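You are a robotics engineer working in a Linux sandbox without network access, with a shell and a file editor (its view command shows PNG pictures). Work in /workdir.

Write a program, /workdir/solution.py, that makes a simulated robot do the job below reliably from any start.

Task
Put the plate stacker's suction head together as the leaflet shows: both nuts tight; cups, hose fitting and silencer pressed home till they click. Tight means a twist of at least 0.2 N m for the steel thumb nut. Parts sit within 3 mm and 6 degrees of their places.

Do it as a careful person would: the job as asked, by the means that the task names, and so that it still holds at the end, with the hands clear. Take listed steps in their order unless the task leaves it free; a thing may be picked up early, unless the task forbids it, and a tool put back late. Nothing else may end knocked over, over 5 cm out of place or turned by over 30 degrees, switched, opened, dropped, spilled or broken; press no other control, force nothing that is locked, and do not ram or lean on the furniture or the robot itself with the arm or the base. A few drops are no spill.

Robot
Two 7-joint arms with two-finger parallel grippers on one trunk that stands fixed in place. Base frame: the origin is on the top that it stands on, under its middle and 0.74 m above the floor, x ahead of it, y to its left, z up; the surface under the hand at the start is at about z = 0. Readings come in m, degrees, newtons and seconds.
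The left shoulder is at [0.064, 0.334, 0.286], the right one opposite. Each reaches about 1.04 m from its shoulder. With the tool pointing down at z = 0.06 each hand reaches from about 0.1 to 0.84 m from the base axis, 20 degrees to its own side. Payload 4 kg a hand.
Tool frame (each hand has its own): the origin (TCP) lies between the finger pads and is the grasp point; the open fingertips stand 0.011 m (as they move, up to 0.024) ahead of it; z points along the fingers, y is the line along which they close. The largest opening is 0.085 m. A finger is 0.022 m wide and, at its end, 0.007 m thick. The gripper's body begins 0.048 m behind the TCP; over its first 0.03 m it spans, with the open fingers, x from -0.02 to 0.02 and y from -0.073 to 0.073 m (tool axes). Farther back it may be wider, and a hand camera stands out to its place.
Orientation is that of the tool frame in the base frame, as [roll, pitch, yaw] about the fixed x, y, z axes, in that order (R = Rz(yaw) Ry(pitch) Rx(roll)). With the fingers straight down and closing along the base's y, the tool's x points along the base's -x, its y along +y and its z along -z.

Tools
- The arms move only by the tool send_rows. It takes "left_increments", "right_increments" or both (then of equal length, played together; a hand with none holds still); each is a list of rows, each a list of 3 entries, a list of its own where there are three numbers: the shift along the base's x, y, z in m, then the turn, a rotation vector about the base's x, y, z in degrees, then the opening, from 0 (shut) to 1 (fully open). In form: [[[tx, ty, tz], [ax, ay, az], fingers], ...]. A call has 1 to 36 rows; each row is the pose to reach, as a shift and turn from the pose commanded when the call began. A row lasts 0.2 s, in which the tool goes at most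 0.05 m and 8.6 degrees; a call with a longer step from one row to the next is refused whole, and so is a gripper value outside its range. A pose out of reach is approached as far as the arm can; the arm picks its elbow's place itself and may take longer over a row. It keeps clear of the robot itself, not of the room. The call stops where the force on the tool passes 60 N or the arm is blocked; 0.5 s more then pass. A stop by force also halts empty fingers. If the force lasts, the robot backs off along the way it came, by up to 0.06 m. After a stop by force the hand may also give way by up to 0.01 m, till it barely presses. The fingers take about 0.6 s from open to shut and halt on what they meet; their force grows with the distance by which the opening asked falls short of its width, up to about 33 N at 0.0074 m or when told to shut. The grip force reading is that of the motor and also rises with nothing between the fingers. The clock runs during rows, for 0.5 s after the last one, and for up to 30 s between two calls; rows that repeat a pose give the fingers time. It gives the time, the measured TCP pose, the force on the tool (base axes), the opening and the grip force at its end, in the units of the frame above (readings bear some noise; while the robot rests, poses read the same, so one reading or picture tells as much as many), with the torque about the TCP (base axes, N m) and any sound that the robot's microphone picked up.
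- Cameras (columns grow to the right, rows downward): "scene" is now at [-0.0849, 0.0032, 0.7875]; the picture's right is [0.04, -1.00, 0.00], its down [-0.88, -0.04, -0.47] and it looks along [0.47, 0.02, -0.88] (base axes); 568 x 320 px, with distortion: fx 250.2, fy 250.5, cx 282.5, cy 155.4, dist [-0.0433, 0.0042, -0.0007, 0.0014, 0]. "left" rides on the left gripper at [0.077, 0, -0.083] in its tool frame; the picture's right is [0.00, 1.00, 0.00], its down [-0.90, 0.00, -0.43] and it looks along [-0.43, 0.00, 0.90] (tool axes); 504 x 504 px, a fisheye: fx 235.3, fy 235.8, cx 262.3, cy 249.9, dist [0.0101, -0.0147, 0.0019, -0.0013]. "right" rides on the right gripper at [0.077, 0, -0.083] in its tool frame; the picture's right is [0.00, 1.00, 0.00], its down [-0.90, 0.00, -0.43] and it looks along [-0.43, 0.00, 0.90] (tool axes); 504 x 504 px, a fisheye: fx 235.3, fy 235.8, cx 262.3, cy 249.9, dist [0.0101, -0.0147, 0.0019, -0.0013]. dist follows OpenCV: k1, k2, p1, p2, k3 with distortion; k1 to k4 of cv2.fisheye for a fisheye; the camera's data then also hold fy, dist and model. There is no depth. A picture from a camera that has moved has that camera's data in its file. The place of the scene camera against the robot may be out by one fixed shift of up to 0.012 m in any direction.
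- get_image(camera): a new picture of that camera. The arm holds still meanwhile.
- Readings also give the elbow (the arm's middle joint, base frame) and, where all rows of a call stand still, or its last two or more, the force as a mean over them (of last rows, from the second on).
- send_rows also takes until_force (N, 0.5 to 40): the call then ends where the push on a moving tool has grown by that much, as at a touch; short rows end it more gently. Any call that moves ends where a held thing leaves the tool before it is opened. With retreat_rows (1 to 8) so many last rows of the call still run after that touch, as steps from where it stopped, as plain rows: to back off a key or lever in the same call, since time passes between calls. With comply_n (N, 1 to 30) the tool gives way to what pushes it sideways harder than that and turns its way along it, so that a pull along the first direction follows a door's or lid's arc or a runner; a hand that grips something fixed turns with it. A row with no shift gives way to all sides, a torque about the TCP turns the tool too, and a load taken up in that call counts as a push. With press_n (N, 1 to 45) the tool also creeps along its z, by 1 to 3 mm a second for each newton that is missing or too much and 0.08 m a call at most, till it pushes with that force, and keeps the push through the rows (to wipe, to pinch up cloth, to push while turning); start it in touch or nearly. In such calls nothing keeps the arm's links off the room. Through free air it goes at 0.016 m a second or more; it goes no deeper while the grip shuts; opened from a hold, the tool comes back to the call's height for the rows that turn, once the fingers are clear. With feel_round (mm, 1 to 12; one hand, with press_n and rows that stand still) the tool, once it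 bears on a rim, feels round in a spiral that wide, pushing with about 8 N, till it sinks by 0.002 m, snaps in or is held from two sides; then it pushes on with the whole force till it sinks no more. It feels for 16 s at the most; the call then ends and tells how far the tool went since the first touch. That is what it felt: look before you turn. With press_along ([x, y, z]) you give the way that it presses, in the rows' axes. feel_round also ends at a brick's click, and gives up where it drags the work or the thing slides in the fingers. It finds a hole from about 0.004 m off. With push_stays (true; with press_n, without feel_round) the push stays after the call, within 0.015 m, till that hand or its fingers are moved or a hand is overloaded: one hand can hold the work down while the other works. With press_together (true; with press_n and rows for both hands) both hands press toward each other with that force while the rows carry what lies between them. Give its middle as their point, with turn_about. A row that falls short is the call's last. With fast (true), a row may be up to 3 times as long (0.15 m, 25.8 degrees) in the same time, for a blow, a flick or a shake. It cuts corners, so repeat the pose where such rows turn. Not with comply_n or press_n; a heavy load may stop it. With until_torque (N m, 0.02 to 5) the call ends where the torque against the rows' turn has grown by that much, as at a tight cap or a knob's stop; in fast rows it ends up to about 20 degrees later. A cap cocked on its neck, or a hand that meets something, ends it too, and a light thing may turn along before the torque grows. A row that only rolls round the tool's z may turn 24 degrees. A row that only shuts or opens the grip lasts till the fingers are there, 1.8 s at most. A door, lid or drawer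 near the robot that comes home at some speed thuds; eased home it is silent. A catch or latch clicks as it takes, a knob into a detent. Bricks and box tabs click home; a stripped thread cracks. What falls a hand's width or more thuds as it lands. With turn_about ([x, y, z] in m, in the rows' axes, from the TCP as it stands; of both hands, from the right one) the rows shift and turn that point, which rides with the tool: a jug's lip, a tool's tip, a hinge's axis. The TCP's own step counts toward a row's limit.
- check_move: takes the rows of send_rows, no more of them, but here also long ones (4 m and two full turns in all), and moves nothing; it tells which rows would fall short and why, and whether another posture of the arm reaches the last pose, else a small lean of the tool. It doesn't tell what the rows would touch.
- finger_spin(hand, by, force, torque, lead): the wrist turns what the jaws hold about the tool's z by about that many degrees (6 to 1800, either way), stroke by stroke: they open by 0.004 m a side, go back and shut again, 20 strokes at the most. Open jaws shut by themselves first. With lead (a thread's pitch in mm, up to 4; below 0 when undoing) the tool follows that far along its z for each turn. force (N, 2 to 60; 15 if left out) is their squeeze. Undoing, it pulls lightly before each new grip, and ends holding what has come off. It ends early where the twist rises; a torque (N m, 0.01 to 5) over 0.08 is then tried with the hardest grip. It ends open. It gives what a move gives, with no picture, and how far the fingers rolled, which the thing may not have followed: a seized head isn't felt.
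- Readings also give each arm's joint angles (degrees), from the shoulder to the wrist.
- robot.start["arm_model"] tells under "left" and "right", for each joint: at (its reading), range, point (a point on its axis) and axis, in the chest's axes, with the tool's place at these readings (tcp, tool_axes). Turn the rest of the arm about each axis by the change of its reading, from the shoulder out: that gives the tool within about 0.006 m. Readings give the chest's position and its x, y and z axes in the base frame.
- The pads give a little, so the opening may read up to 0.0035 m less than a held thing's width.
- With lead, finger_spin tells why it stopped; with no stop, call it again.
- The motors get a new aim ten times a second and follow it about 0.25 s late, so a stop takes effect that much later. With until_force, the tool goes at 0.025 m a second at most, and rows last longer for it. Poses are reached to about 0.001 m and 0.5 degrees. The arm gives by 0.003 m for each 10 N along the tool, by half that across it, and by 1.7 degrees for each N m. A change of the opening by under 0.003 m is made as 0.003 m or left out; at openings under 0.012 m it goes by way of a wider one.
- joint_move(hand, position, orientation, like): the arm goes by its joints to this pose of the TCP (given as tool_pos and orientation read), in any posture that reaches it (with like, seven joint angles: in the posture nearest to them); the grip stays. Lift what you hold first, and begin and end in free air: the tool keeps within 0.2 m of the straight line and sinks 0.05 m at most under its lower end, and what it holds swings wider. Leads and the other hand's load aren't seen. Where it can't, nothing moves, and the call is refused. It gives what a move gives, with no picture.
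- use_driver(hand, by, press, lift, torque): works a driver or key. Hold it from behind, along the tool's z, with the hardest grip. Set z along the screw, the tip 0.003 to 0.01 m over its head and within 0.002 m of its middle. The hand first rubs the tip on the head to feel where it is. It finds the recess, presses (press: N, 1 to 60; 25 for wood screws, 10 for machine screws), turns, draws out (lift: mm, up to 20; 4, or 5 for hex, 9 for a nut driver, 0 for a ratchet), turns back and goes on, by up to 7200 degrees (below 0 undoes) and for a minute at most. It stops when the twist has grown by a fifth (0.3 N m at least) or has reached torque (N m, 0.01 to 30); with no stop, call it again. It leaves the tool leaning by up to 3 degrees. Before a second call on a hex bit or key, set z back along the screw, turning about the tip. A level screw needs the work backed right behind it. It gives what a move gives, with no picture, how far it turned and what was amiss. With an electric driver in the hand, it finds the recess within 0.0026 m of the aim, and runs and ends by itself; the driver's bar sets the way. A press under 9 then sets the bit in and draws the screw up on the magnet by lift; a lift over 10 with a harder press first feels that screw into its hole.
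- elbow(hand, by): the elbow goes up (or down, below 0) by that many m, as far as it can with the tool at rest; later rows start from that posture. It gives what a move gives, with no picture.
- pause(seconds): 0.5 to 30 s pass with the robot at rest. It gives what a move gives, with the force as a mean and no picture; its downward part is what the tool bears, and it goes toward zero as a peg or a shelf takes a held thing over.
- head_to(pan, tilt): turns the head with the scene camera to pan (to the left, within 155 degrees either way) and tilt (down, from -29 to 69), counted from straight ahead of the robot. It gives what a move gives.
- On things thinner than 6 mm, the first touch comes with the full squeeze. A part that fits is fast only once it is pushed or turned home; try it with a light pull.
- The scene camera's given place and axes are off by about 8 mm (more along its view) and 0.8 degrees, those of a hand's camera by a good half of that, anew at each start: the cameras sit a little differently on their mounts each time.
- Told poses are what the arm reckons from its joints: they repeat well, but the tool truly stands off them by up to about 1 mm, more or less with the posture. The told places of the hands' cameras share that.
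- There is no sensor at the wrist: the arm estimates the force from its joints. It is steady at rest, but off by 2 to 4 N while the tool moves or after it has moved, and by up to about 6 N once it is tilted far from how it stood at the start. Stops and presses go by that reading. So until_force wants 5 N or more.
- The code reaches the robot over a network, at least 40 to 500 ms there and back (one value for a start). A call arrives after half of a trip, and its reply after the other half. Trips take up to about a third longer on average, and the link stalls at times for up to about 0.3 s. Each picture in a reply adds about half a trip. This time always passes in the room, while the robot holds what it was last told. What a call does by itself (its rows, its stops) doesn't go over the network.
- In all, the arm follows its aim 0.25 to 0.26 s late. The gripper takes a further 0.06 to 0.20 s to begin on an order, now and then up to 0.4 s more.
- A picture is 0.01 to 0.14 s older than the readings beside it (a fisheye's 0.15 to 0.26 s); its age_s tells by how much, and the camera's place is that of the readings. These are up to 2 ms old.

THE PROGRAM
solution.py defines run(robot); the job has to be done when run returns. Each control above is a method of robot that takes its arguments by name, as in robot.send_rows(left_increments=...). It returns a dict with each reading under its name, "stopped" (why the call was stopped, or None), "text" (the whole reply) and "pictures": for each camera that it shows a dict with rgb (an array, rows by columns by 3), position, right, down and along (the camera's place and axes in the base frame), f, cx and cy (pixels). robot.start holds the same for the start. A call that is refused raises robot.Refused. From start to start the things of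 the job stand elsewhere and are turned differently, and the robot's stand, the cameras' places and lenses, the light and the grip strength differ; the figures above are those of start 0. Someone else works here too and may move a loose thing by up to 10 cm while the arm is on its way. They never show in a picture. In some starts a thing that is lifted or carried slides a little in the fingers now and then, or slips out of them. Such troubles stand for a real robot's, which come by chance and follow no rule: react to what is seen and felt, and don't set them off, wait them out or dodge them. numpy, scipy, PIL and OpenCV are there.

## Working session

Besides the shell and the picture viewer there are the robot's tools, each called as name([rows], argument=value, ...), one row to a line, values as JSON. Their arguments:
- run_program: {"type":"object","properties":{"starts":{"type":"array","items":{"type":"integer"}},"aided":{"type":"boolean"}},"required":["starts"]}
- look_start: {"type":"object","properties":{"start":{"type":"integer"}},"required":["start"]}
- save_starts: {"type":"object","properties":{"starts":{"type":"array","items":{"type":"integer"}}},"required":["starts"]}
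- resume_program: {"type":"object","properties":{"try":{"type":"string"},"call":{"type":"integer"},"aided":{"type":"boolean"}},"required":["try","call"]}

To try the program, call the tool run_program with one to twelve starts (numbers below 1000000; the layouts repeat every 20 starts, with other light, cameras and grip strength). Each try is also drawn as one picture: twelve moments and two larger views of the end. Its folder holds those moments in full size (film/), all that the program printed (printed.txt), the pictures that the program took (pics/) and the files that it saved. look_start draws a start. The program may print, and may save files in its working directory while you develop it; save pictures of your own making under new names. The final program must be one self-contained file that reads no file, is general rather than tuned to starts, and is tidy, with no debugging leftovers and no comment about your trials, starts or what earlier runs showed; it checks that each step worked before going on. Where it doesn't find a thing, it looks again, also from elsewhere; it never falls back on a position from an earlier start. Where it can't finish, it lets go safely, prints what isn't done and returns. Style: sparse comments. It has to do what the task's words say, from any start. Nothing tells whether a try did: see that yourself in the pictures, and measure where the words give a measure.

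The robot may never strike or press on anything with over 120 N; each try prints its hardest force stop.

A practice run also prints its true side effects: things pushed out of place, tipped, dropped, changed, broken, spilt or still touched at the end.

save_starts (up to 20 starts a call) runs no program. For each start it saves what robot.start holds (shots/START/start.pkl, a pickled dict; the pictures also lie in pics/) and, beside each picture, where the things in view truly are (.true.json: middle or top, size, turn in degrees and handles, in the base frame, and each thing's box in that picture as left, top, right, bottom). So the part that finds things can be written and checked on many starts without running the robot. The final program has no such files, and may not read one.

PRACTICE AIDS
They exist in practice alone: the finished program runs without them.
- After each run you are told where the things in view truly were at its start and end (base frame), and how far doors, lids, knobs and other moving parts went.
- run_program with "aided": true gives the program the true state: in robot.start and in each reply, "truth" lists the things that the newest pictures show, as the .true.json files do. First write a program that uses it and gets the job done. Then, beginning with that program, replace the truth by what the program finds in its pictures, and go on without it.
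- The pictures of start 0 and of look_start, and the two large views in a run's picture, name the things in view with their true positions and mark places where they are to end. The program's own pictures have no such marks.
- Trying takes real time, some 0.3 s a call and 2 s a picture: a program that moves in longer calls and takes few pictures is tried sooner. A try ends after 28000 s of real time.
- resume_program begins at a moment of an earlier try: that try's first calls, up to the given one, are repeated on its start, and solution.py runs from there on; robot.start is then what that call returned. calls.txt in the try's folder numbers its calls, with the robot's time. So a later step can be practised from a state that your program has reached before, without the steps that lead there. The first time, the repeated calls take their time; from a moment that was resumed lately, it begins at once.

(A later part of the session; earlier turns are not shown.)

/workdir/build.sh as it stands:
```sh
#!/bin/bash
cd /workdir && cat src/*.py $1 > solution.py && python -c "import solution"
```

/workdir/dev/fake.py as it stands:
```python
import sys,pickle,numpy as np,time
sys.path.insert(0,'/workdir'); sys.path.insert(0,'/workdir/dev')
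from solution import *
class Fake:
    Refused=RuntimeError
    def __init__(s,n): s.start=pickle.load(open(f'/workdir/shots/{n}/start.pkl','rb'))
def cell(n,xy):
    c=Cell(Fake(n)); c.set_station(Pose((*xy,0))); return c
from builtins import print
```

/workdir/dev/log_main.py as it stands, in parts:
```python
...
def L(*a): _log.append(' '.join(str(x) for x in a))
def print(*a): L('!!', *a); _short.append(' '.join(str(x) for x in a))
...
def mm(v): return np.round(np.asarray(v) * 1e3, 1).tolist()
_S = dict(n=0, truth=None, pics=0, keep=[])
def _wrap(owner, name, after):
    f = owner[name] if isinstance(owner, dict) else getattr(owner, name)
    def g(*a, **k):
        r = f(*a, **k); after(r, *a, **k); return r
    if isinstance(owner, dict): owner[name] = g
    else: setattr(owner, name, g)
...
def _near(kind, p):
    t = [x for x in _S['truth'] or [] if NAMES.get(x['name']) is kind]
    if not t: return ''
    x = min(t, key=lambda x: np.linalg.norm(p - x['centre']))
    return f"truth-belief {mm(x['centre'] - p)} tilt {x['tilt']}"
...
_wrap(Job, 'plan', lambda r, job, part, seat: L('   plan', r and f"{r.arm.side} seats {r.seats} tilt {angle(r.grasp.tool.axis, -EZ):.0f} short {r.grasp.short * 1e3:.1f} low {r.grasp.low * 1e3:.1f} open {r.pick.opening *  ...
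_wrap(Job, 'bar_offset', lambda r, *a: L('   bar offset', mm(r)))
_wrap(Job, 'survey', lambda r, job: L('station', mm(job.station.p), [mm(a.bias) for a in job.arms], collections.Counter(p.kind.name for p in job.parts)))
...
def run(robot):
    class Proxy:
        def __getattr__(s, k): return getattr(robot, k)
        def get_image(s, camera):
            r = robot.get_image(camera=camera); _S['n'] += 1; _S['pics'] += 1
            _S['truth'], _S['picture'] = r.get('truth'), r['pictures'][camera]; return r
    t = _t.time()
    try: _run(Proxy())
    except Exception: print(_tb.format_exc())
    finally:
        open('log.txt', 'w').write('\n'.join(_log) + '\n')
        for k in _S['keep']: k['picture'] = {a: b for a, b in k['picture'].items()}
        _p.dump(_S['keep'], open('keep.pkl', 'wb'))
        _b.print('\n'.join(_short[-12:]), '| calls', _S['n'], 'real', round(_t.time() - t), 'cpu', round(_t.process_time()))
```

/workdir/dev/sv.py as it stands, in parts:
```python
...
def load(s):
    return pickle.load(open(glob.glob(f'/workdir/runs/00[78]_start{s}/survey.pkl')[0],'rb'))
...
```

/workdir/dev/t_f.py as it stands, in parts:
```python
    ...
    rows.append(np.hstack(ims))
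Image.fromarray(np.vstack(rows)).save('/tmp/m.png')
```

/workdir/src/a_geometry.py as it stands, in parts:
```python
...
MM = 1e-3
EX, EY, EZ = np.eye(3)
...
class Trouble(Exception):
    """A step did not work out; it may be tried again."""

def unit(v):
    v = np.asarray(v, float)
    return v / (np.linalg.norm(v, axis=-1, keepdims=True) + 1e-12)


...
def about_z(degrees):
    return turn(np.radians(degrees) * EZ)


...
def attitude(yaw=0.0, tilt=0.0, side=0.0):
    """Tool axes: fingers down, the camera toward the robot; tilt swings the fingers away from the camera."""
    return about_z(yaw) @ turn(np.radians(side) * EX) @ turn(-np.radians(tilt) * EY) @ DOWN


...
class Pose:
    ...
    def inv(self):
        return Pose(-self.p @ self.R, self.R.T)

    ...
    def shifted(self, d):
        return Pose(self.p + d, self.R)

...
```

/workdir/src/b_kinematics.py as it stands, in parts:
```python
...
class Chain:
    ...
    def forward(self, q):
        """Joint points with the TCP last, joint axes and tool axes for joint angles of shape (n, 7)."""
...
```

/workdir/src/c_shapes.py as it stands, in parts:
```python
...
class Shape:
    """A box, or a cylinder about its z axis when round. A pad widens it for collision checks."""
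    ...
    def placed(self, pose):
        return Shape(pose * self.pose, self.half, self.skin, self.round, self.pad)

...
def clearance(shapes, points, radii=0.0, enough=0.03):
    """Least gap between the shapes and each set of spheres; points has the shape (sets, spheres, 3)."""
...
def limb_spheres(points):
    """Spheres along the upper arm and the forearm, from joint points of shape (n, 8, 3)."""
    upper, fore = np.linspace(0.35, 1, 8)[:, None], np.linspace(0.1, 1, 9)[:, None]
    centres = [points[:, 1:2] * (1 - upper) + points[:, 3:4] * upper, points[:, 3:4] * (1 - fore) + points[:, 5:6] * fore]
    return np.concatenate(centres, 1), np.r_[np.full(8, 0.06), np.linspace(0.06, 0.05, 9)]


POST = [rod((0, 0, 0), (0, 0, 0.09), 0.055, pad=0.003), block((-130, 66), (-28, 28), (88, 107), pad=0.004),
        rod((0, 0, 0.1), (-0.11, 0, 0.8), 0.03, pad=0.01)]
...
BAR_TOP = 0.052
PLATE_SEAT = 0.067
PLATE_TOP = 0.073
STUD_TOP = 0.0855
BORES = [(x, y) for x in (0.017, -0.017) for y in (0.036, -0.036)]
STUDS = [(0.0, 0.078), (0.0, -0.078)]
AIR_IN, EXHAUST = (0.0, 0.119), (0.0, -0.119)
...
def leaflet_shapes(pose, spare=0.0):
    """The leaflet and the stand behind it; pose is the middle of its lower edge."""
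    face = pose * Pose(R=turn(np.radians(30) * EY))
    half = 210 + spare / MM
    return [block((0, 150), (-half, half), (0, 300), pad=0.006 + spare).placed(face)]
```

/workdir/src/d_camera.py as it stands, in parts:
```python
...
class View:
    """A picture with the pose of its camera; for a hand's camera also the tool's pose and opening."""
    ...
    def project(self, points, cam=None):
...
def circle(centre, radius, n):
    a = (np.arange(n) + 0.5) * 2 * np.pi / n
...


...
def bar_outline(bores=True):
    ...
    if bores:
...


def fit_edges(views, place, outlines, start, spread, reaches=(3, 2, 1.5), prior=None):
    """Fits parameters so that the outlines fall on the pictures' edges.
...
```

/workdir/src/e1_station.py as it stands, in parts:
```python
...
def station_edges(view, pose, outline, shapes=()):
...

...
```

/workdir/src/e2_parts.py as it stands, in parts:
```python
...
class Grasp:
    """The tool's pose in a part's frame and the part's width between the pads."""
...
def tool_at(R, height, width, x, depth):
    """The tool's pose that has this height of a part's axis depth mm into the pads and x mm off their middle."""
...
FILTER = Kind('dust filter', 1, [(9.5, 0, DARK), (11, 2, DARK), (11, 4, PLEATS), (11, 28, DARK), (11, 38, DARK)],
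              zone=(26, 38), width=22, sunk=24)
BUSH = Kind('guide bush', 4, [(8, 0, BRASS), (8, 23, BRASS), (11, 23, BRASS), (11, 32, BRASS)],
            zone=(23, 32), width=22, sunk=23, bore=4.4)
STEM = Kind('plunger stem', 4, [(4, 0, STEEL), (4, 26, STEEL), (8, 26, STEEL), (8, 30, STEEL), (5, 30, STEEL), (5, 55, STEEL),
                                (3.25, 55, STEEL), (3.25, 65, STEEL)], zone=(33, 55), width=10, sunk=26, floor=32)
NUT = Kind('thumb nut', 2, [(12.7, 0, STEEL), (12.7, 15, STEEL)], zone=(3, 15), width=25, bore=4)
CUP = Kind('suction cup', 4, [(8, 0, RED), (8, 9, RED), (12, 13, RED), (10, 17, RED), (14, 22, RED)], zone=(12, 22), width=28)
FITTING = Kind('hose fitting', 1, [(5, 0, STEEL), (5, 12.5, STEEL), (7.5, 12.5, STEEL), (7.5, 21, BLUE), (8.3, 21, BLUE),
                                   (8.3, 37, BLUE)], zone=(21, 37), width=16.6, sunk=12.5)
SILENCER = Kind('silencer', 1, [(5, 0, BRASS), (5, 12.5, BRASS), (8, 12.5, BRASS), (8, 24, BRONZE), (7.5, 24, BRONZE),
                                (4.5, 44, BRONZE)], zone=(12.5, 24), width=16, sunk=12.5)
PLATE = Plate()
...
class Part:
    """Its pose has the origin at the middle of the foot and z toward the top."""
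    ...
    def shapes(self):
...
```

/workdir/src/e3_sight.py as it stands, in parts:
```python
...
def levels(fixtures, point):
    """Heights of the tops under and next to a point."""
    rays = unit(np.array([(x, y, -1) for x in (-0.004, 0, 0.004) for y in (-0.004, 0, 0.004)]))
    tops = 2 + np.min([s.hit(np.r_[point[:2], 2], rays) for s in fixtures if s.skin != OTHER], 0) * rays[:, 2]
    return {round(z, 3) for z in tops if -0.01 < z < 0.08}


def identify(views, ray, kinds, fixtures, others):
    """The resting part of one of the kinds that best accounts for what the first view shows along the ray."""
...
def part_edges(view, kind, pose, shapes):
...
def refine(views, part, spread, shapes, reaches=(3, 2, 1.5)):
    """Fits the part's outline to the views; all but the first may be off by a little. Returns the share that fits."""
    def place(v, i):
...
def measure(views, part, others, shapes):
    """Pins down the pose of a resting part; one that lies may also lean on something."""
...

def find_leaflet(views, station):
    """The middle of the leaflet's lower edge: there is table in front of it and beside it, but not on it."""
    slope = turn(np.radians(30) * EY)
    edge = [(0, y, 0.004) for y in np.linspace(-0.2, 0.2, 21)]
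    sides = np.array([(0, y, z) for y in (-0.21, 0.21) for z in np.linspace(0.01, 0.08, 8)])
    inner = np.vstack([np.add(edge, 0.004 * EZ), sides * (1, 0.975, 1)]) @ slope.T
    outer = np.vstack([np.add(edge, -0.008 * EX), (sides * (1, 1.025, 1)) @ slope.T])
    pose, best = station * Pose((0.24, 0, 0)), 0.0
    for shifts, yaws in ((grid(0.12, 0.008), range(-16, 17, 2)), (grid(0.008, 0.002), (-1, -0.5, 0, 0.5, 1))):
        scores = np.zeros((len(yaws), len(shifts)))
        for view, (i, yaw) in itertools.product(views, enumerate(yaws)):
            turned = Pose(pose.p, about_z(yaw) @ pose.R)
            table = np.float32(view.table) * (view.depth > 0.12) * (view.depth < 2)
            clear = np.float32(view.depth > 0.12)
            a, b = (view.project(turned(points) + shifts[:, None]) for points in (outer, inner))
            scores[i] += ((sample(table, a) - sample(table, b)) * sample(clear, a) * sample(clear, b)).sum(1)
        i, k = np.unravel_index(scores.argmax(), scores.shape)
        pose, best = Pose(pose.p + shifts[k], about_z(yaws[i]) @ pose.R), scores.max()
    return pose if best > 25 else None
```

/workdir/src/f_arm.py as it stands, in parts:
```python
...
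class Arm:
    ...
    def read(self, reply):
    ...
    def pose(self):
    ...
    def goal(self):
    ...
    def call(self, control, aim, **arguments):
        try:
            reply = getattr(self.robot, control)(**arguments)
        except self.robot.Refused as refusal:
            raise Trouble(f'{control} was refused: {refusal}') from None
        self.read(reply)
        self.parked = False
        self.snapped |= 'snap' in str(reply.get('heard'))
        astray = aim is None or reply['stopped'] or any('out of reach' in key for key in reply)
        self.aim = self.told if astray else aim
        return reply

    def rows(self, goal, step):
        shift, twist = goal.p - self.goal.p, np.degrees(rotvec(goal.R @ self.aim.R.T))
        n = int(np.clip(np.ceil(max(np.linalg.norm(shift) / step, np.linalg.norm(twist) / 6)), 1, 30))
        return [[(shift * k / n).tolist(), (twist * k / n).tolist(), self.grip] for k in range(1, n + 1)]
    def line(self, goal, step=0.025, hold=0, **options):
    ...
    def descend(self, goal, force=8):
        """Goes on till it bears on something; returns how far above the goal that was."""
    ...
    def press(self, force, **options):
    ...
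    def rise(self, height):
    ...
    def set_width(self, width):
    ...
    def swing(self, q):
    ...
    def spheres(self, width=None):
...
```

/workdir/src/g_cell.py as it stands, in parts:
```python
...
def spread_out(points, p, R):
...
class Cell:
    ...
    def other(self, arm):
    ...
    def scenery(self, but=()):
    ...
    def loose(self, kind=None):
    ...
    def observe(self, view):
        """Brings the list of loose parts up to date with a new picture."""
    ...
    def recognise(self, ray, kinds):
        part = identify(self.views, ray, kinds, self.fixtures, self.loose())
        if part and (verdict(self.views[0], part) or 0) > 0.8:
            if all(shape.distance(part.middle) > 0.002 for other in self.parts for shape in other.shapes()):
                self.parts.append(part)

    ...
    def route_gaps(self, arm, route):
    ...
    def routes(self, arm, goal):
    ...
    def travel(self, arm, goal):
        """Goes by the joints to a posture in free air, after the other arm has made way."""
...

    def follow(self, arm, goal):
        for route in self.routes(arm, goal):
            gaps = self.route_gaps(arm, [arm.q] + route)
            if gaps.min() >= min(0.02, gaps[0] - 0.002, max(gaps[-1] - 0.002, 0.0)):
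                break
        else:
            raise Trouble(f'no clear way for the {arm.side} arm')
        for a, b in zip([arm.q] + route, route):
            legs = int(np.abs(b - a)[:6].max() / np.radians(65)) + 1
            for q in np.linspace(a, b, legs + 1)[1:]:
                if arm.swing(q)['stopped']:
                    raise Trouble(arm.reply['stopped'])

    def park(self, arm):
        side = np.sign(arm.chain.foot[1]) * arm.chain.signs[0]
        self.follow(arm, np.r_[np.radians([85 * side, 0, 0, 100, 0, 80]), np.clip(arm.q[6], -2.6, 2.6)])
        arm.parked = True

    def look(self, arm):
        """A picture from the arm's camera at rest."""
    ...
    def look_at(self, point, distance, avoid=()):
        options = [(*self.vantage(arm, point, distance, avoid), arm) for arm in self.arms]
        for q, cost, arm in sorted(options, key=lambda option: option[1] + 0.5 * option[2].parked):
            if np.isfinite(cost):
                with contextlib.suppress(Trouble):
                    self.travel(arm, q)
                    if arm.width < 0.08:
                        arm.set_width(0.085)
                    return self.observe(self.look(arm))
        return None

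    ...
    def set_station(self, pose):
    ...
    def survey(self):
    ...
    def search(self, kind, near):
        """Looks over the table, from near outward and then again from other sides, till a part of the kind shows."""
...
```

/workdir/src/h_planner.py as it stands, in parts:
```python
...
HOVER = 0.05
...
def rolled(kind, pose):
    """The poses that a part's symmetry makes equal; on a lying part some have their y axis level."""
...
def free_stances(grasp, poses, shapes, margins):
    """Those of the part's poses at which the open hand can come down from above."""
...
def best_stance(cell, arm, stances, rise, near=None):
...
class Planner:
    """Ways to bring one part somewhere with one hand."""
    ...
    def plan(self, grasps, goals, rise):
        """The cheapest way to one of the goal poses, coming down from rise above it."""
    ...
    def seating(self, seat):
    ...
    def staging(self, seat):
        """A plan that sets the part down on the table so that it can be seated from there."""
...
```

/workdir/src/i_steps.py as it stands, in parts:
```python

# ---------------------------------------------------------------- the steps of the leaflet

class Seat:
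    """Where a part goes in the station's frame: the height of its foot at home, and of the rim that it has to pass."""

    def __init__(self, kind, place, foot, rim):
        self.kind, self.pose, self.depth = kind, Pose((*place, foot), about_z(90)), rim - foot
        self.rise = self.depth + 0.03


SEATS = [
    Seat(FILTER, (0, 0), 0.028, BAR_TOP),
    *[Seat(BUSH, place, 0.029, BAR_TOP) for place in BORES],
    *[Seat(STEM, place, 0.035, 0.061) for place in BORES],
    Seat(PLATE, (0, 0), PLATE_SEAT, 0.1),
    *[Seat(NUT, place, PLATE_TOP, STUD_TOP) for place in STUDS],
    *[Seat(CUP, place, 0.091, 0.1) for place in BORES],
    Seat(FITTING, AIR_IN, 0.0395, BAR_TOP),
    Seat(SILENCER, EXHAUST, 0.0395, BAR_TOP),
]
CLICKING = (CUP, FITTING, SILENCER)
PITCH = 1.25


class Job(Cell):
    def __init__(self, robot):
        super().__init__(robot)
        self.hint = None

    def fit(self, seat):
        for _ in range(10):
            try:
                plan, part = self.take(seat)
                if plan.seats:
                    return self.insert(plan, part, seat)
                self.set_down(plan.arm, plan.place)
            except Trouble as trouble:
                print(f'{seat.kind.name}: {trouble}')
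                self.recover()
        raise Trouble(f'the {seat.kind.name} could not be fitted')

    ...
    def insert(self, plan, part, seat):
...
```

View /workdir/runs/017_start10/film.png

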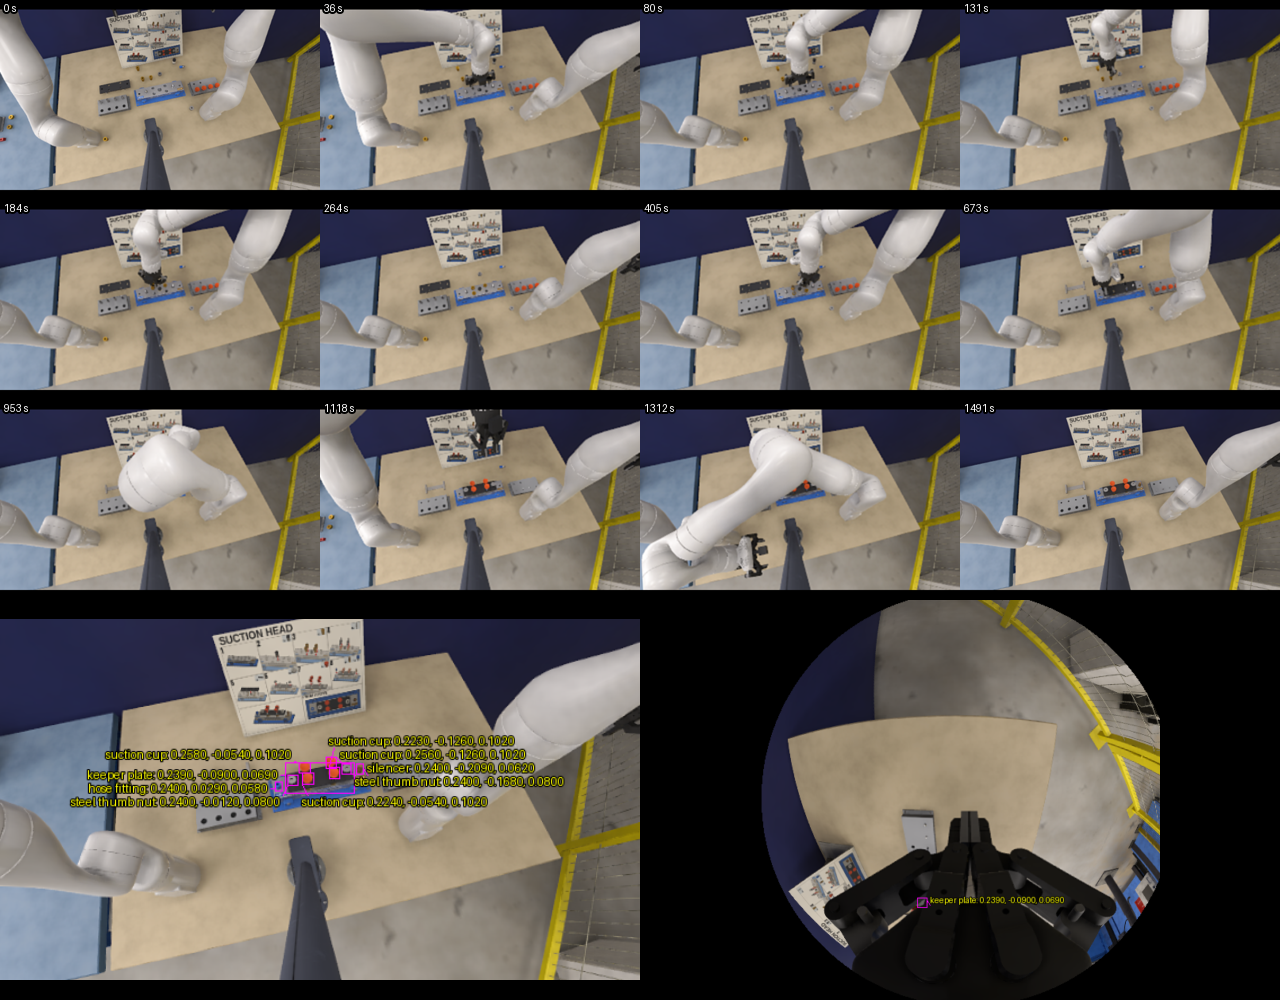

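```bash
cd /workdir && cat > dev/kp.py <<'E'
import sys; sys.path.insert(0,'/workdir/dev')
from fake import *
K={k.name:k for k in (FILTER,BUSH,STEM,NUT,CUP,FITTING,SILENCER,PLATE)}
def keep(run): return {k['pic']:k for k in pickle.load(open(f'/workdir/runs/{run}/keep.pkl','rb'))}
def view_of(k):
    w=View(k['picture'],Pose(*k['cam']),Pose(*k['tool']),k['width'],[Shape(Pose(p,R),h,round=r) for p,R,h,r in k['robot']]); w.raw=k['picture']['rgb']; w.truth=k['truth']; return w
def job_of(run,k):
    c=Job(Fake(int(run.split('start')[1])%20)); c.set_station(Pose(*k['station'])); c.leaflet=leaflet_shapes(c.station*Pose((0.22,0,0)))
    for n,p,R,f in k['parts']:
        c.parts.append(Part(K[n],Pose(p,R))); c.parts[-1].fitted=f
    for a in c.arms:
        a.q=np.radians([85*np.sign(a.chain.foot[1])*a.chain.signs[0],0,0,100,0,80,0]); a.told=a.aim=a.chain.pose(a.q); a.parked=True
    return c
def overlay(w,parts,scale=1,colour=(0,255,0),im=None,shapes=()):
    im=cv2.resize(np.ascontiguousarray(w.raw),None,fx=scale,fy=scale,interpolation=cv2.INTER_CUBIC) if im is None else im
    for p in parts:
        pts,_=part_edges(w,p.kind,p.pose,shapes)
        for u in w.project(p.pose(pts)): cv2.circle(im,tuple(int(a) for a in (u+.5)*scale),1,colour,-1)
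    return im
def cut(im,w,point,scale,half):
    u=((w.project(point)+.5)*scale).astype(int); im=np.pad(im,((half,half),(half,half),(0,0))); return im[u[1]:u[1]+2*half,u[0]:u[0]+2*half][::-1,::-1]
def save(ims,cols):
    from PIL import Image
    ims=list(ims); ims+=[ims[0]*0]*(-len(ims)%cols)
    Image.fromarray(np.vstack([np.hstack(ims[i:i+cols]) for i in range(0,len(ims),cols)])).save('/tmp/m.png')
E
cat > /tmp/t.py <<'E'
import sys; sys.path.insert(0,'/workdir/dev')
from kp import *
ks=keep('017_start10'); c=job_of('017_start10',ks[58]); part=c.loose(SILENCER)[0]; c.arms[0].parked=False
p=c.plan(part,SEATS[-1]); a=p.arm; print(a.side,np.degrees(p.pick.q).round(),np.degrees(p.place.q).round())
a.q=p.pick.q; a.told=a.aim=a.chain.pose(a.q); a.width=0.016; c.parts.remove(part)
for r in c.routes(a,p.place.q):
    g=c.route_gaps(a,[a.q]+r); print(len(r),(g[[0,g.argmin(),-1]]*1e3).round())
    if g.min()>=min(0.02,g[0]-0.002,g[-1]-0.002):
        for x,y in zip([a.q]+r,r):
            q=np.linspace(x,y,9); pts,_,R=a.chain.forward(q); l,rad=a.spheres()
            print(np.degrees(y).round(),'z',(pts[:,-1,2]*1e3).round(),'rival',(np.minimum(clearance(c.other(a).shapes(),spread_out(l,pts[:,-1],R),rad,0.1),clearance(c.other(a).shapes(),*limb_spheres(pts),0.1))*1e3).round(), 'post',(clearance(POST,*limb_spheres(pts),0.1)*1e3).round())
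        break
E
python /tmp/t.py
```

```text
left [ 68.  71.   1.  47. -58.  62. 104.] [ 57.  72.  -0.  28. -27. 110. -44.]
1 [12. 12. 20.]
[ 57.  72.  -0.  28. -27. 110. -44.] z [ 75.  80.  84.  88.  92.  97. 103. 111. 122.] rival [ 12.  17.  23.  24.  35.  55.  83. 100. 100.] post [100. 100. 100. 100. 100. 100. 100. 100. 100.]
```

```bash
cd /workdir && python - <<'E'
def sub(f,a,b):
    s=open(f).read(); assert s.count(a)==1,(f,a,s.count(a)); open(f,'w').write(s.replace(a,b))
sub('src/a_geometry.py','''def unit(v):''','''class Refusal(Trouble):
    """The robot would not make a move."""


def unit(v):''')
sub('src/f_arm.py',"raise Trouble(f'{control} was refused","raise Refusal(f'{control} was refused")
sub('src/f_arm.py','''        self.aim = self.told if astray else aim
        return reply
''','''        self.aim = self.told if astray else aim
        if self.held and (self.width < 0.004 or 'left the tool' in str(reply['stopped'])):
            self.held = None
            raise Trouble('it slipped out of the fingers')
        return reply
''')
s=open('src/g_cell.py').read()
i,j=s.index('    def follow'),s.index('    def park')
s=s[:i]+'''    def waypoints(self, arm, goal):
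        for route in self.routes(arm, goal):
            gaps = self.route_gaps(arm, [arm.q] + route)
            if gaps.min() >= min(0.02, gaps[0] - 0.002, max(gaps[-1] - 0.002, 0.0)):
                legs = [np.linspace(a, b, int(np.abs(b - a)[:6].max() / np.radians(65)) + 2) for a, b in zip([arm.q] + route, route)]
                return [q for leg in legs for q in leg[1:]]
        raise Trouble(f'there is no clear way for the {arm.side} arm')

    def follow(self, arm, goal):
        """Where the robot refuses a joint move, a piece of the same way is gone in rows."""
        for _ in range(10):
            try:
                for q in self.waypoints(arm, goal):
                    if arm.swing(q)['stopped']:
                        raise Trouble(arm.reply['stopped'])
                return
            except Refusal:
                far = np.abs(q - arm.q).max()
                if arm.line(arm.chain.pose(arm.q + (q - arm.q) * min(1, 0.3 / far)), 0.015)['stopped']:
                    raise Trouble(arm.reply['stopped']) from None
                if far < 0.3 and np.allclose(q, goal):
                    return
        raise Trouble(f'the {arm.side} arm does not get there')

'''+s[j:]
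s=s.replace("identify(self.views, ray, kinds, self.fixtures, self.loose())","identify(self.views, ray, kinds, self.scenery(self.loose()), self.loose())")
s=s.replace("for arm in self.arms]\n        for q, cost, arm in sorted","for arm in self.arms if not arm.held]\n        for q, cost, arm in sorted")
open('src/g_cell.py','w').write(s)
sub('src/e3_sight.py','''    return {round(z, 3) for z in tops if -0.01 < z < 0.08}''','''    return {round(z, 3) for z in tops if -0.01 < z < 0.08}''')
sub('src/e3_sight.py','''def find_leaflet(views''','''def shows_at(view, part, shapes):
    """Whether the part's outline shows in the picture at its height, give or take a little."""
    trial = Part(part.kind, part.pose)
    share = refine([view], trial, np.r_[0.0007, 0.0007, 0.002, np.radians([1, 1, 0.3])], shapes, (2.5, 1.5))
    return share > 0.45 and np.linalg.norm(trial.middle - part.middle) < 0.0022


def bar_offset(view, station, shapes):
    """How far the bar shows from where it is reckoned to be; this takes out the error of the arm's posture."""
    visible = station_edges(view, station, bar_outline(), shapes)
    v, share = fit_edges([view], lambda v, i: (station.shifted(v), view.cam), lambda v, i: visible, np.zeros(3),
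                         [0.001] * 3, (2.5, 1.5))
    return v if share > 0.5 and len(visible[0]) > 40 else np.zeros(3)


def find_leaflet(views''')
open('src/i_steps.py','w').write('''

# ---------------------------------------------------------------- the steps of the leaflet

class Seat:
    """Where a part goes, in the station's frame.

    Its foot passes the height rim, comes to rest at stop when it is lowered, and is at home at foot.
    """

    def __init__(self, kind, place, rim, foot, stop=None):
        self.kind, self.home = kind, Pose((*place, foot), about_z(90))
        self.pose = Pose((*place, stop or foot), about_z(90))
        self.depth = rim - self.pose.p[2]
        self.rise = self.depth + 0.03


SEATS = [
    Seat(FILTER, (0, 0), BAR_TOP, 0.028),
    *[Seat(BUSH, place, BAR_TOP, 0.029) for place in BORES],
    *[Seat(STEM, place, 0.061, 0.035) for place in BORES],
    Seat(PLATE, (0, 0), 0.1, PLATE_SEAT),
    *[Seat(NUT, place, STUD_TOP, PLATE_TOP, 0.08) for place in STUDS],
    *[Seat(CUP, place, 0.1, 0.091) for place in BORES],
    Seat(FITTING, AIR_IN, BAR_TOP, 0.0395),
    Seat(SILENCER, EXHAUST, BAR_TOP, 0.0395),
]
CLICKING = (CUP, FITTING, SILENCER)
PITCH = 1.25
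PLAY = 0.0035


class Job(Cell):
    """Takes the parts to their seats one by one, and sorts out what goes wrong on the way."""

    def __init__(self, robot):
        super().__init__(robot)
        self.taken_at = None

    def fit(self, seat):
        near = self.station(seat.pose.p)
        for _ in range(12):
            try:
                plan = self.take(seat, near)
                if plan.seats:
                    return self.insert(plan, seat)
                self.set_down(plan.arm, plan.place)
            except Trouble as trouble:
                print(f'{seat.kind.name}: {trouble}')
                near = next((arm.pose.p for arm in self.arms if not arm.parked), near)
                self.recover()
                if self.dropped_in(seat, near):
                    return None
        raise Trouble(f'the {seat.kind.name} could not be fitted')

    def recover(self):
        """Lifts the hand clear and puts back what it still holds."""
        self.views = []
        for arm in self.arms:
            with contextlib.suppress(Trouble):
                if not arm.parked:
                    arm.rise(0.04)
                if arm.held:
                    self.set_down(arm, self.taken_at)
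            with contextlib.suppress(Trouble):
                if arm.held:
                    arm.descend(arm.goal.shifted(-arm.goal.p[2] * EZ), 6)
                    self.release(arm, arm.width + 0.008)

    def dropped_in(self, seat, near):
        """Looks over the place of a mishap; tells whether the part has ended up in its seat all the same."""
        part = Part(seat.kind, self.station * seat.home, True)
        view = self.look_at(near * (1, 1, 0), 0.25)
        if view and seat.kind is not NUT and np.linalg.norm((near - part.middle)[:2]) < 0.06:
            if shows_at(view, part, self.scenery(self.loose())):
                self.parts = [p for p in self.parts if p.fitted or np.linalg.norm((p.middle - part.middle)[:2]) > 0.012]
                with contextlib.suppress(Trouble):
                    self.push_home(part)
        return part.fitted

    def plan(self, part, seat):
        planner = Planner(self, part)
        return planner.seating(seat) or planner.staging(seat)

    def choose(self, seat, near):
        self.search(seat.kind, near)
        for part in sorted(self.loose(seat.kind), key=lambda part: np.linalg.norm(part.middle - self.station.p)):
            plan = self.plan(part, seat)
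            if plan:
                return plan, part
            self.parts.remove(part)
        raise Trouble('none was found that can be taken')

    def hover(self, arm, stance):
        if arm.width > stance.opening + 0.003:
            arm.set_width(stance.opening)
        self.travel(arm, stance.q)
        if arm.width < stance.opening - 0.001:
            arm.set_width(stance.opening)

    def take(self, seat, near):
        """Goes over a part, measures it from close by and lifts it."""
        plan, part = self.choose(seat, near)
        for _ in range(3):
            arm, place = plan.arm, part.middle
            self.hover(arm, plan.pick)
            self.observe(self.look(arm))
            part = next((p for p in self.loose(seat.kind) if np.linalg.norm(p.middle - place) < 0.012), None)
            if not part:
                raise Trouble('it is not where it was seen')
            part.sure = True
            measure(self.views, part, [p for p in self.loose() if p is not part], self.scenery([part]))
            plan = self.plan(part, seat)
            if not plan:
                self.parts.remove(part)
                raise Trouble('there is no way to take it')
            if plan.arm is arm and np.abs(plan.pick.q - arm.q).max() < 0.6:
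                break
        self.hover(plan.arm, plan.pick)
        self.parts.remove(part)
        self.grip(plan.arm, plan.pick, plan.grasp, seat.kind)
        return plan

    def grip(self, arm, stance, grasp, kind):
        arm.line(stance.tool.shifted(0.03 * EZ), 0.012)
        if arm.descend(stance.tool, 10) > 0.002:
            self.failed.append(stance.tool)
            raise Trouble('the fingers met something on the way down')
        arm.line(stance.tool, hold=1)
        arm.set_width(0)
        if not 0.75 * grasp.width - 0.002 < arm.width < grasp.width + 0.003:
            arm.set_width(stance.opening)
            raise Trouble('the fingers did not close on it')
        arm.held, self.taken_at = Part(kind, grasp.tool.inv()), stance
        arm.rise(HOVER)

    def release(self, arm, opening):
        arm.held = None
        arm.set_width(opening)
        arm.rise(HOVER)

    def set_down(self, arm, stance):
        part = Part(arm.held.kind, stance.part)
        self.travel(arm, stance.q)
        arm.line(stance.tool.shifted(0.03 * EZ), 0.012)
        arm.descend(stance.tool.shifted(-0.002 * EZ), 6)
        self.release(arm, stance.opening)
        self.parts.append(part)
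        self.views = []

    def insert(self, plan, seat):
        arm, kind, short = plan.arm, seat.kind, plan.grasp.short
        self.travel(arm, plan.place.q)
        view = self.look(arm)
        view.robot += [shape.placed(arm.pose) for shape in arm.held.shapes()]
        tool = plan.place.tool.shifted(bar_offset(view, self.station, self.scenery()))
        arm.snapped = False
        left = self.lower(arm, tool, seat.depth - short)
        if left > PLAY and (kind is PLATE or seat.depth - short - left < 0.008):
            self.failed.append(tool)
            arm.rise(seat.depth)
            raise Trouble('it did not go in')
        for force in (12, 18, 24, 30) if kind in CLICKING and not short else ():
            if not arm.snapped:
                arm.press(force)
        if kind is NUT:
            self.tighten(arm, seat)
        self.release(arm, plan.place.opening)
        part = Part(kind, self.station * seat.home, True)
        seen = shows_at(self.look(arm), part, self.scenery())
        if seen and (arm.snapped if kind in CLICKING else left < PLAY):
            part.fitted = True
            self.parts.append(part)
        else:
            self.push_home(part, arm.snapped)

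    def lower(self, arm, tool, depth):
        """Lowers the held part, feeling for the hole where it bears early. Returns how much of the way is left."""
        arm.line(tool.shifted((depth + 0.012) * EZ), 0.01, hold=1)
        for reach in (4, 4, 8):
            below = Pose(np.r_[arm.goal.p[:2], tool.p[2] - 0.002], tool.R)
            if arm.descend(below) < PLAY + 0.002 or arm.snapped:
                break
            arm.press(10, feel_round=reach)
        return 0.0 if arm.snapped else arm.pose.p[2] - tool.p[2]

    def tighten(self, arm, seat):
        """Spins the nut down till the twist rises near the end of the thread, with the pads kept at their height on it."""
        start, run_down, turned = arm.pose.p, seat.pose.p[2] - seat.home.p[2], 0.0
        arm.held = None
        for _ in range(9):
            reply = arm.call('finger_spin', None, hand=arm.side, by=720, lead=PITCH, torque=0.6)
            arm.grip = arm.width / 0.085
            turned += abs(reply['fingers rolled']) / 360 * PITCH * MM
            if 'twist' in str(reply['stopped']):
                return
            arm.line(Pose(start - min(turned, run_down - 0.001) * EZ, arm.goal.R))
        self.parts.append(Part(NUT, self.station * seat.pose, True))
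        raise Trouble('it does not get tight')

    def push_home(self, part, clicked=False):
        """Presses on the top of a part in its seat with the shut fingers, and feels whether it is at its height."""
        grasp = Grasp(tool_at(attitude(), part.kind.length, 0.0, 0, 0), 0.0)
        stances = free_stances(grasp, rolled(part.kind, part.pose), self.scenery(), (0.0,))
        options = [(stance, arm) for arm in self.arms for stance in [best_stance(self, arm, stances, HOVER)] if stance]
        if not options:
            raise Trouble('its top is out of reach')
        stance, arm = min(options, key=lambda option: option[0].cost + option[1].parked)
        self.hover(arm, stance)
        arm.snapped = clicked or part.kind not in CLICKING
        arm.line(stance.tool.shifted(0.03 * EZ), 0.012)
        height = arm.descend(stance.tool.shifted(-0.006 * EZ)) - 0.006
        for force in (14, 22, 30, 38):
            if -PLAY < height and (not arm.snapped or height > 0.002 and force < 20):
                arm.press(force)
                height = arm.pose.p[2] - stance.tool.p[2]
        arm.rise(HOVER + max(0.0, -height))
        if height < -PLAY:
            raise Trouble('it is not in its seat')
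        self.parts.append(part)
        if height > 0.0025 or not arm.snapped and height > 0.0008:
            part.pose = part.pose.shifted(height * EZ)
            raise Trouble('it does not go home')
        part.fitted = True


def run(robot):
    job, left = Job(robot), list(SEATS)
    try:
        job.survey()
        while left:
            job.fit(left[0])
            left.pop(0)
    except Trouble as trouble:
        print(f'Stopped: {trouble}.')
        job.recover()
    for arm in job.arms:
        with contextlib.suppress(Trouble):
            job.park(arm)
    print('Not done: ' + ', '.join(seat.kind.name for seat in left) + '.' if left else 'The suction head is assembled.')
''')
sub('dev/log_main.py',"_wrap(Job, 'bar_offset', lambda r, *a: L('   bar offset', mm(r)))","""_wrap(globals(), 'bar_offset', lambda r, *a: np.abs(r).max() > 0.001 and L('   bar offset', mm(r)))
def _shows(r, view, part, shapes):
    t = Part(part.kind, part.pose); share = refine([view], t, np.r_[0.0007, 0.0007, 0.002, np.radians([1, 1, 0.3])], shapes, (2.5, 1.5))
    L('   shows', r, round(share, 2), mm(t.middle - part.middle), _near(part.kind, part.middle))
_wrap(globals(), 'shows_at', _shows)
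_wrap(Job, 'lower', lambda r, *a: L('   left', mm(r)))""")
sub('dev/log_main.py',"'| calls'","'| t', round(max(a.reply['t'] for a in _S['job'].arms)), 'calls'")
E
./build.sh dev/log_main.py
```

```text
(no output)
```

run_program(starts=[0,7,3,4], aided=true)

```text
start 0: the program ran to its end; ended at 1496 s after 491 calls; force stops 0; side effects: none; picture: runs/018_start0/film.png
truly, at the start (base frame, m): guide bush middle [0.324, 0.254, 0.009], turned -140.0 degrees; plunger stem middle [0.294, 0.203, 0.039], turned -90.0 degrees; guide bush middle [0.381, -0.035, 0.016], turned 134.0 degrees; plunger stem middle [0.294, 0.161, 0.039], turned -90.0 degrees; guide bush middle [0.136, 0.034, 0.016], turned 156.0 degrees; plunger stem middle [0.294, 0.119, 0.039], turned -90.0 degrees; guide bush middle [0.277, 0.301, 0.016], turned -57.0 degrees; plunger stem middle [0.294, 0.077, 0.039], turned -90.0 degrees; dust filter middle [0.406, -0.159, 0.019], turned 51.0 degrees; keeper plate middle [0.39, 0.12, 0.015], turned -90.0 degrees; suction cup middle [0.248, -0.357, 0.031], turned -90.0 degrees; suction cup middle [0.248, -0.399, 0.031], turned -90.0 degrees; suction cup middle [0.248, -0.441, 0.031], turned -90.0 degrees; suction cup middle [0.248, -0.483, 0.031], turned -90.0 degrees; steel thumb nut middle [0.116, -0.448, 0.008], turned -152.0 degrees; steel thumb nut middle [0.402, -0.34, 0.008], turned -108.0 degrees
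truly, at the end (base frame, m): plunger stem middle [0.273, -0.175, 0.068], turned 179.0 degrees; guide bush middle [0.308, -0.104, 0.045], turned 118.0 degrees; guide bush middle [0.307, -0.176, 0.045], turned 112.0 degrees; plunger stem middle [0.307, -0.176, 0.068], turned -150.0 degrees; plunger stem middle [0.307, -0.104, 0.068], turned -120.0 degrees; keeper plate middle [0.29, -0.14, 0.069], turned -90.0 degrees; suction cup middle [0.307, -0.104, 0.102], turned -120.0 degrees; suction cup middle [0.307, -0.176, 0.102], turned -105.0 degrees; suction cup middle [0.274, -0.105, 0.102], turned -150.0 degrees; suction cup middle [0.273, -0.175, 0.102], turned 75.0 degrees; steel thumb nut middle [0.29, -0.218, 0.08], turned -119.0 degrees; steel thumb nut middle [0.29, -0.062, 0.08], turned -43.0 degrees; hose fitting middle [0.29, -0.021, 0.058], turned 157.0 degrees; silencer middle [0.29, -0.259, 0.062], turned -47.0 degrees
dust filter: the fingers did not close on it
The suction head is assembled. | t 1496 calls 491 real 1526 cpu 77

start 7: the program ran to its end; ended at 298 s after 148 calls; force stops 0; side effects: none; picture: runs/018_start7/film.png
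truly, at the start (base frame, m): guide bush middle [0.12, -0.14, 0.009], turned 109.0 degrees; plunger stem middle [0.194, 0.103, 0.039], turned -90.0 degrees; guide bush middle [-0.005, -0.084, 0.016], turned 87.0 degrees; plunger stem middle [0.194, 0.061, 0.039], turned -90.0 degrees; guide bush middle [0.141, -0.219, 0.024], turned -82.0 degrees; plunger stem middle [0.194, 0.019, 0.039], turned -90.0 degrees; guide bush middle [0.054, -0.195, 0.016], turned -111.0 degrees; plunger stem middle [0.194, -0.023, 0.039], turned -90.0 degrees; dust filter middle [0.324, -0.168, 0.019], turned 149.0 degrees; keeper plate middle [0.29, 0.02, 0.015], turned -90.0 degrees; suction cup middle [0.166, -0.455, 0.031], turned -92.0 degrees; suction cup middle [0.148, -0.499, 0.031], turned -90.0 degrees; suction cup middle [0.148, -0.541, 0.031], turned -90.0 degrees; suction cup middle [0.162, -0.586, 0.031], turned -86.0 degrees; steel thumb nut middle [-0.009, -0.229, 0.008], turned 27.0 degrees; steel thumb nut middle [0.059, -0.588, 0.008], turned -114.0 degrees
truly, at the end (base frame, m): guide bush middle [0.12, -0.14, 0.009], turned 109.0 degrees; plunger stem middle [0.194, 0.103, 0.039], turned -90.0 degrees; guide bush middle [-0.005, -0.084, 0.016], turned 87.0 degrees; plunger stem middle [0.194, 0.061, 0.039], turned -90.0 degrees; guide bush middle [0.207, -0.204, 0.045], turned -67.0 degrees; plunger stem middle [0.194, 0.019, 0.039], turned -90.0 degrees; guide bush middle [0.054, -0.195, 0.016], turned -111.0 degrees; plunger stem middle [0.194, -0.023, 0.039], turned -90.0 degrees; dust filter middle [0.19, -0.24, 0.047], turned 163.0 degrees; keeper plate middle [0.29, 0.02, 0.015], turned -90.0 degrees; suction cup middle [0.166, -0.455, 0.031], turned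 -92.0 degrees; suction cup middle [0.148, -0.499, 0.031], turned -90.0 degrees; suction cup middle [0.148, -0.541, 0.031], turned -90.0 degrees; suction cup middle [0.162, -0.586, 0.031], turned -86.0 degrees; steel thumb nut middle [-0.009, -0.229, 0.008], turned 27.0 degrees; steel thumb nut middle [0.059, -0.588, 0.008], turned -114.0 degrees
guide bush: there is no clear way for the left arm
guide bush: there is no clear way for the left arm
guide bush: there is no clear way for the left arm
guide bush: there is no clear way for the left arm
guide bush: there is no clear way for the left arm
guide bush: there is no clear way for the left arm
guide bush: there is no clear way for the left arm
guide bush: there is no clear way for the left arm
guide bush: there is no clear way for the left arm
guide bush: there is no clear way for the left arm
Stopped: the guide bush could not be fitted.
Not done: guide bush, guide bush, guide bush, plunger stem, plunger stem, plunger stem, plunger stem, keeper plate, thumb nut, thumb nut, suction cup, suction cup, suction cup, suction cup, hose fitting, silencer. | t 298 calls 148 real 294 cpu 41

start 3: the program ran to its end; ended at 1210 s after 339 calls; force stops 0; side effects: none; picture: runs/018_start3/film.png
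truly, at the start (base frame, m): guide bush middle [0.153, 0.022, 0.016], turned -80.0 degrees; plunger stem middle [0.294, 0.203, 0.039], turned -90.0 degrees; guide bush middle [0.168, -0.078, 0.016], turned 171.0 degrees; plunger stem middle [0.294, 0.161, 0.039], turned -90.0 degrees; guide bush middle [0.433, -0.036, 0.016], turned 55.0 degrees; plunger stem middle [0.294, 0.119, 0.039], turned -90.0 degrees; guide bush middle [0.337, -0.016, 0.024], turned 82.0 degrees; plunger stem middle [0.294, 0.077, 0.039], turned -90.0 degrees; dust filter middle [0.167, -0.196, 0.019], turned 36.0 degrees; keeper plate middle [0.39, 0.12, 0.015], turned -90.0 degrees; suction cup middle [0.248, -0.357, 0.031], turned -90.0 degrees; suction cup middle [0.248, -0.399, 0.031], turned -90.0 degrees; suction cup middle [0.248, -0.441, 0.031], turned -90.0 degrees; suction cup middle [0.248, -0.483, 0.031], turned -90.0 degrees; steel thumb nut middle [0.462, -0.103, 0.008], turned 102.0 degrees; steel thumb nut middle [0.36, -0.405, 0.008], turned 124.0 degrees
truly, at the end (base frame, m): plunger stem middle [0.273, -0.176, 0.068], turned -180.0 degrees; plunger stem middle [0.273, -0.104, 0.068], turned -150.0 degrees; plunger stem middle [0.307, -0.176, 0.068], turned -150.0 degrees; plunger stem middle [0.307, -0.105, 0.068], turned -135.0 degrees; keeper plate middle [0.289, -0.14, 0.069], turned -90.0 degrees; suction cup middle [0.248, -0.357, 0.031], turned -90.0 degrees; suction cup middle [0.248, -0.399, 0.031], turned -90.0 degrees; suction cup middle [0.248, -0.441, 0.031], turned -90.0 degrees; suction cup middle [0.248, -0.483, 0.031], turned -90.0 degrees; steel thumb nut middle [0.29, -0.062, 0.08], turned 90.0 degrees; steel thumb nut middle [0.29, -0.218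, 0.08], turned 109.0 degrees; hose fitting middle [0.18, -0.123, 0.008], turned 68.0 degrees; silencer middle [0.291, -0.315, 0.008], turned -98.0 degrees; red bus bar middle [0.21, 0.88, 0.008], turned -90.0 degrees
suction cup: there is no clear way for the left arm
suction cup: there is no clear way for the left arm
suction cup: there is no clear way for the left arm
suction cup: there is no clear way for the left arm
suction cup: there is no clear way for the left arm
suction cup: there is no clear way for the left arm
suction cup: there is no clear way for the left arm
suction cup: there is no clear way for the left arm
suction cup: there is no clear way for the left arm
suction cup: there is no clear way for the left arm
Stopped: the suction cup could not be fitted.
Not done: suction cup, suction cup, suction cup, suction cup, hose fitting, silencer. | t 1210 calls 339 real 1284 cpu 61

start 4: the program ran to its end; ended at 1383 s after 498 calls; force stops 0; side effects: none; picture: runs/018_start4/film.png
truly, at the start (base frame, m): guide bush middle [0.303, 0.217, 0.013], turned -135.0 degrees; plunger stem middle [0.294, 0.403, 0.039], turned -90.0 degrees; guide bush middle [0.174, 0.126, 0.016], turned -122.0 degrees; plunger stem middle [0.294, 0.361, 0.039], turned -90.0 degrees; guide bush middle [0.39, 0.161, 0.016], turned 34.0 degrees; plunger stem middle [0.294, 0.319, 0.039], turned -90.0 degrees; guide bush middle [0.39, 0.485, 0.016], turned -122.0 degrees; plunger stem middle [0.294, 0.277, 0.039], turned -90.0 degrees; dust filter middle [0.356, -0.125, 0.019], turned 102.0 degrees; keeper plate middle [0.39, 0.32, 0.015], turned -90.0 degrees; suction cup middle [0.248, -0.157, 0.031], turned -90.0 degrees; suction cup middle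 [0.248, -0.199, 0.031], turned -90.0 degrees; suction cup middle [0.248, -0.241, 0.031], turned -90.0 degrees; suction cup middle [0.248, -0.283, 0.031], turned -90.0 degrees; steel thumb nut middle [0.497, -0.232, 0.008], turned -168.0 degrees; steel thumb nut middle [0.184, -0.004, 0.008], turned -33.0 degrees
truly, at the end (base frame, m): plunger stem middle [0.273, 0.023, 0.068], turned -135.0 degrees; plunger stem middle [0.307, 0.024, 0.068], turned -45.0 degrees; keeper plate middle [0.29, 0.06, 0.069], turned -91.0 degrees; suction cup middle [0.307, 0.096, 0.102], turned -90.0 degrees; suction cup middle [0.307, 0.024, 0.102], turned -90.0 degrees; suction cup middle [0.273, 0.096, 0.102], turned -30.0 degrees; suction cup middle [0.273, 0.023, 0.102], turned -120.0 degrees; steel thumb nut middle [0.29, -0.018, 0.08], turned 93.0 degrees; steel thumb nut middle [0.29, 0.138, 0.08], turned -15.0 degrees; hose fitting middle [0.29, 0.179, 0.058], turned 68.0 degrees; silencer middle [0.29, -0.059, 0.062], turned -77.0 degrees
guide bush: none was found that can be taken
The suction head is assembled. | t 1383 calls 498 real 1443 cpu 108
```

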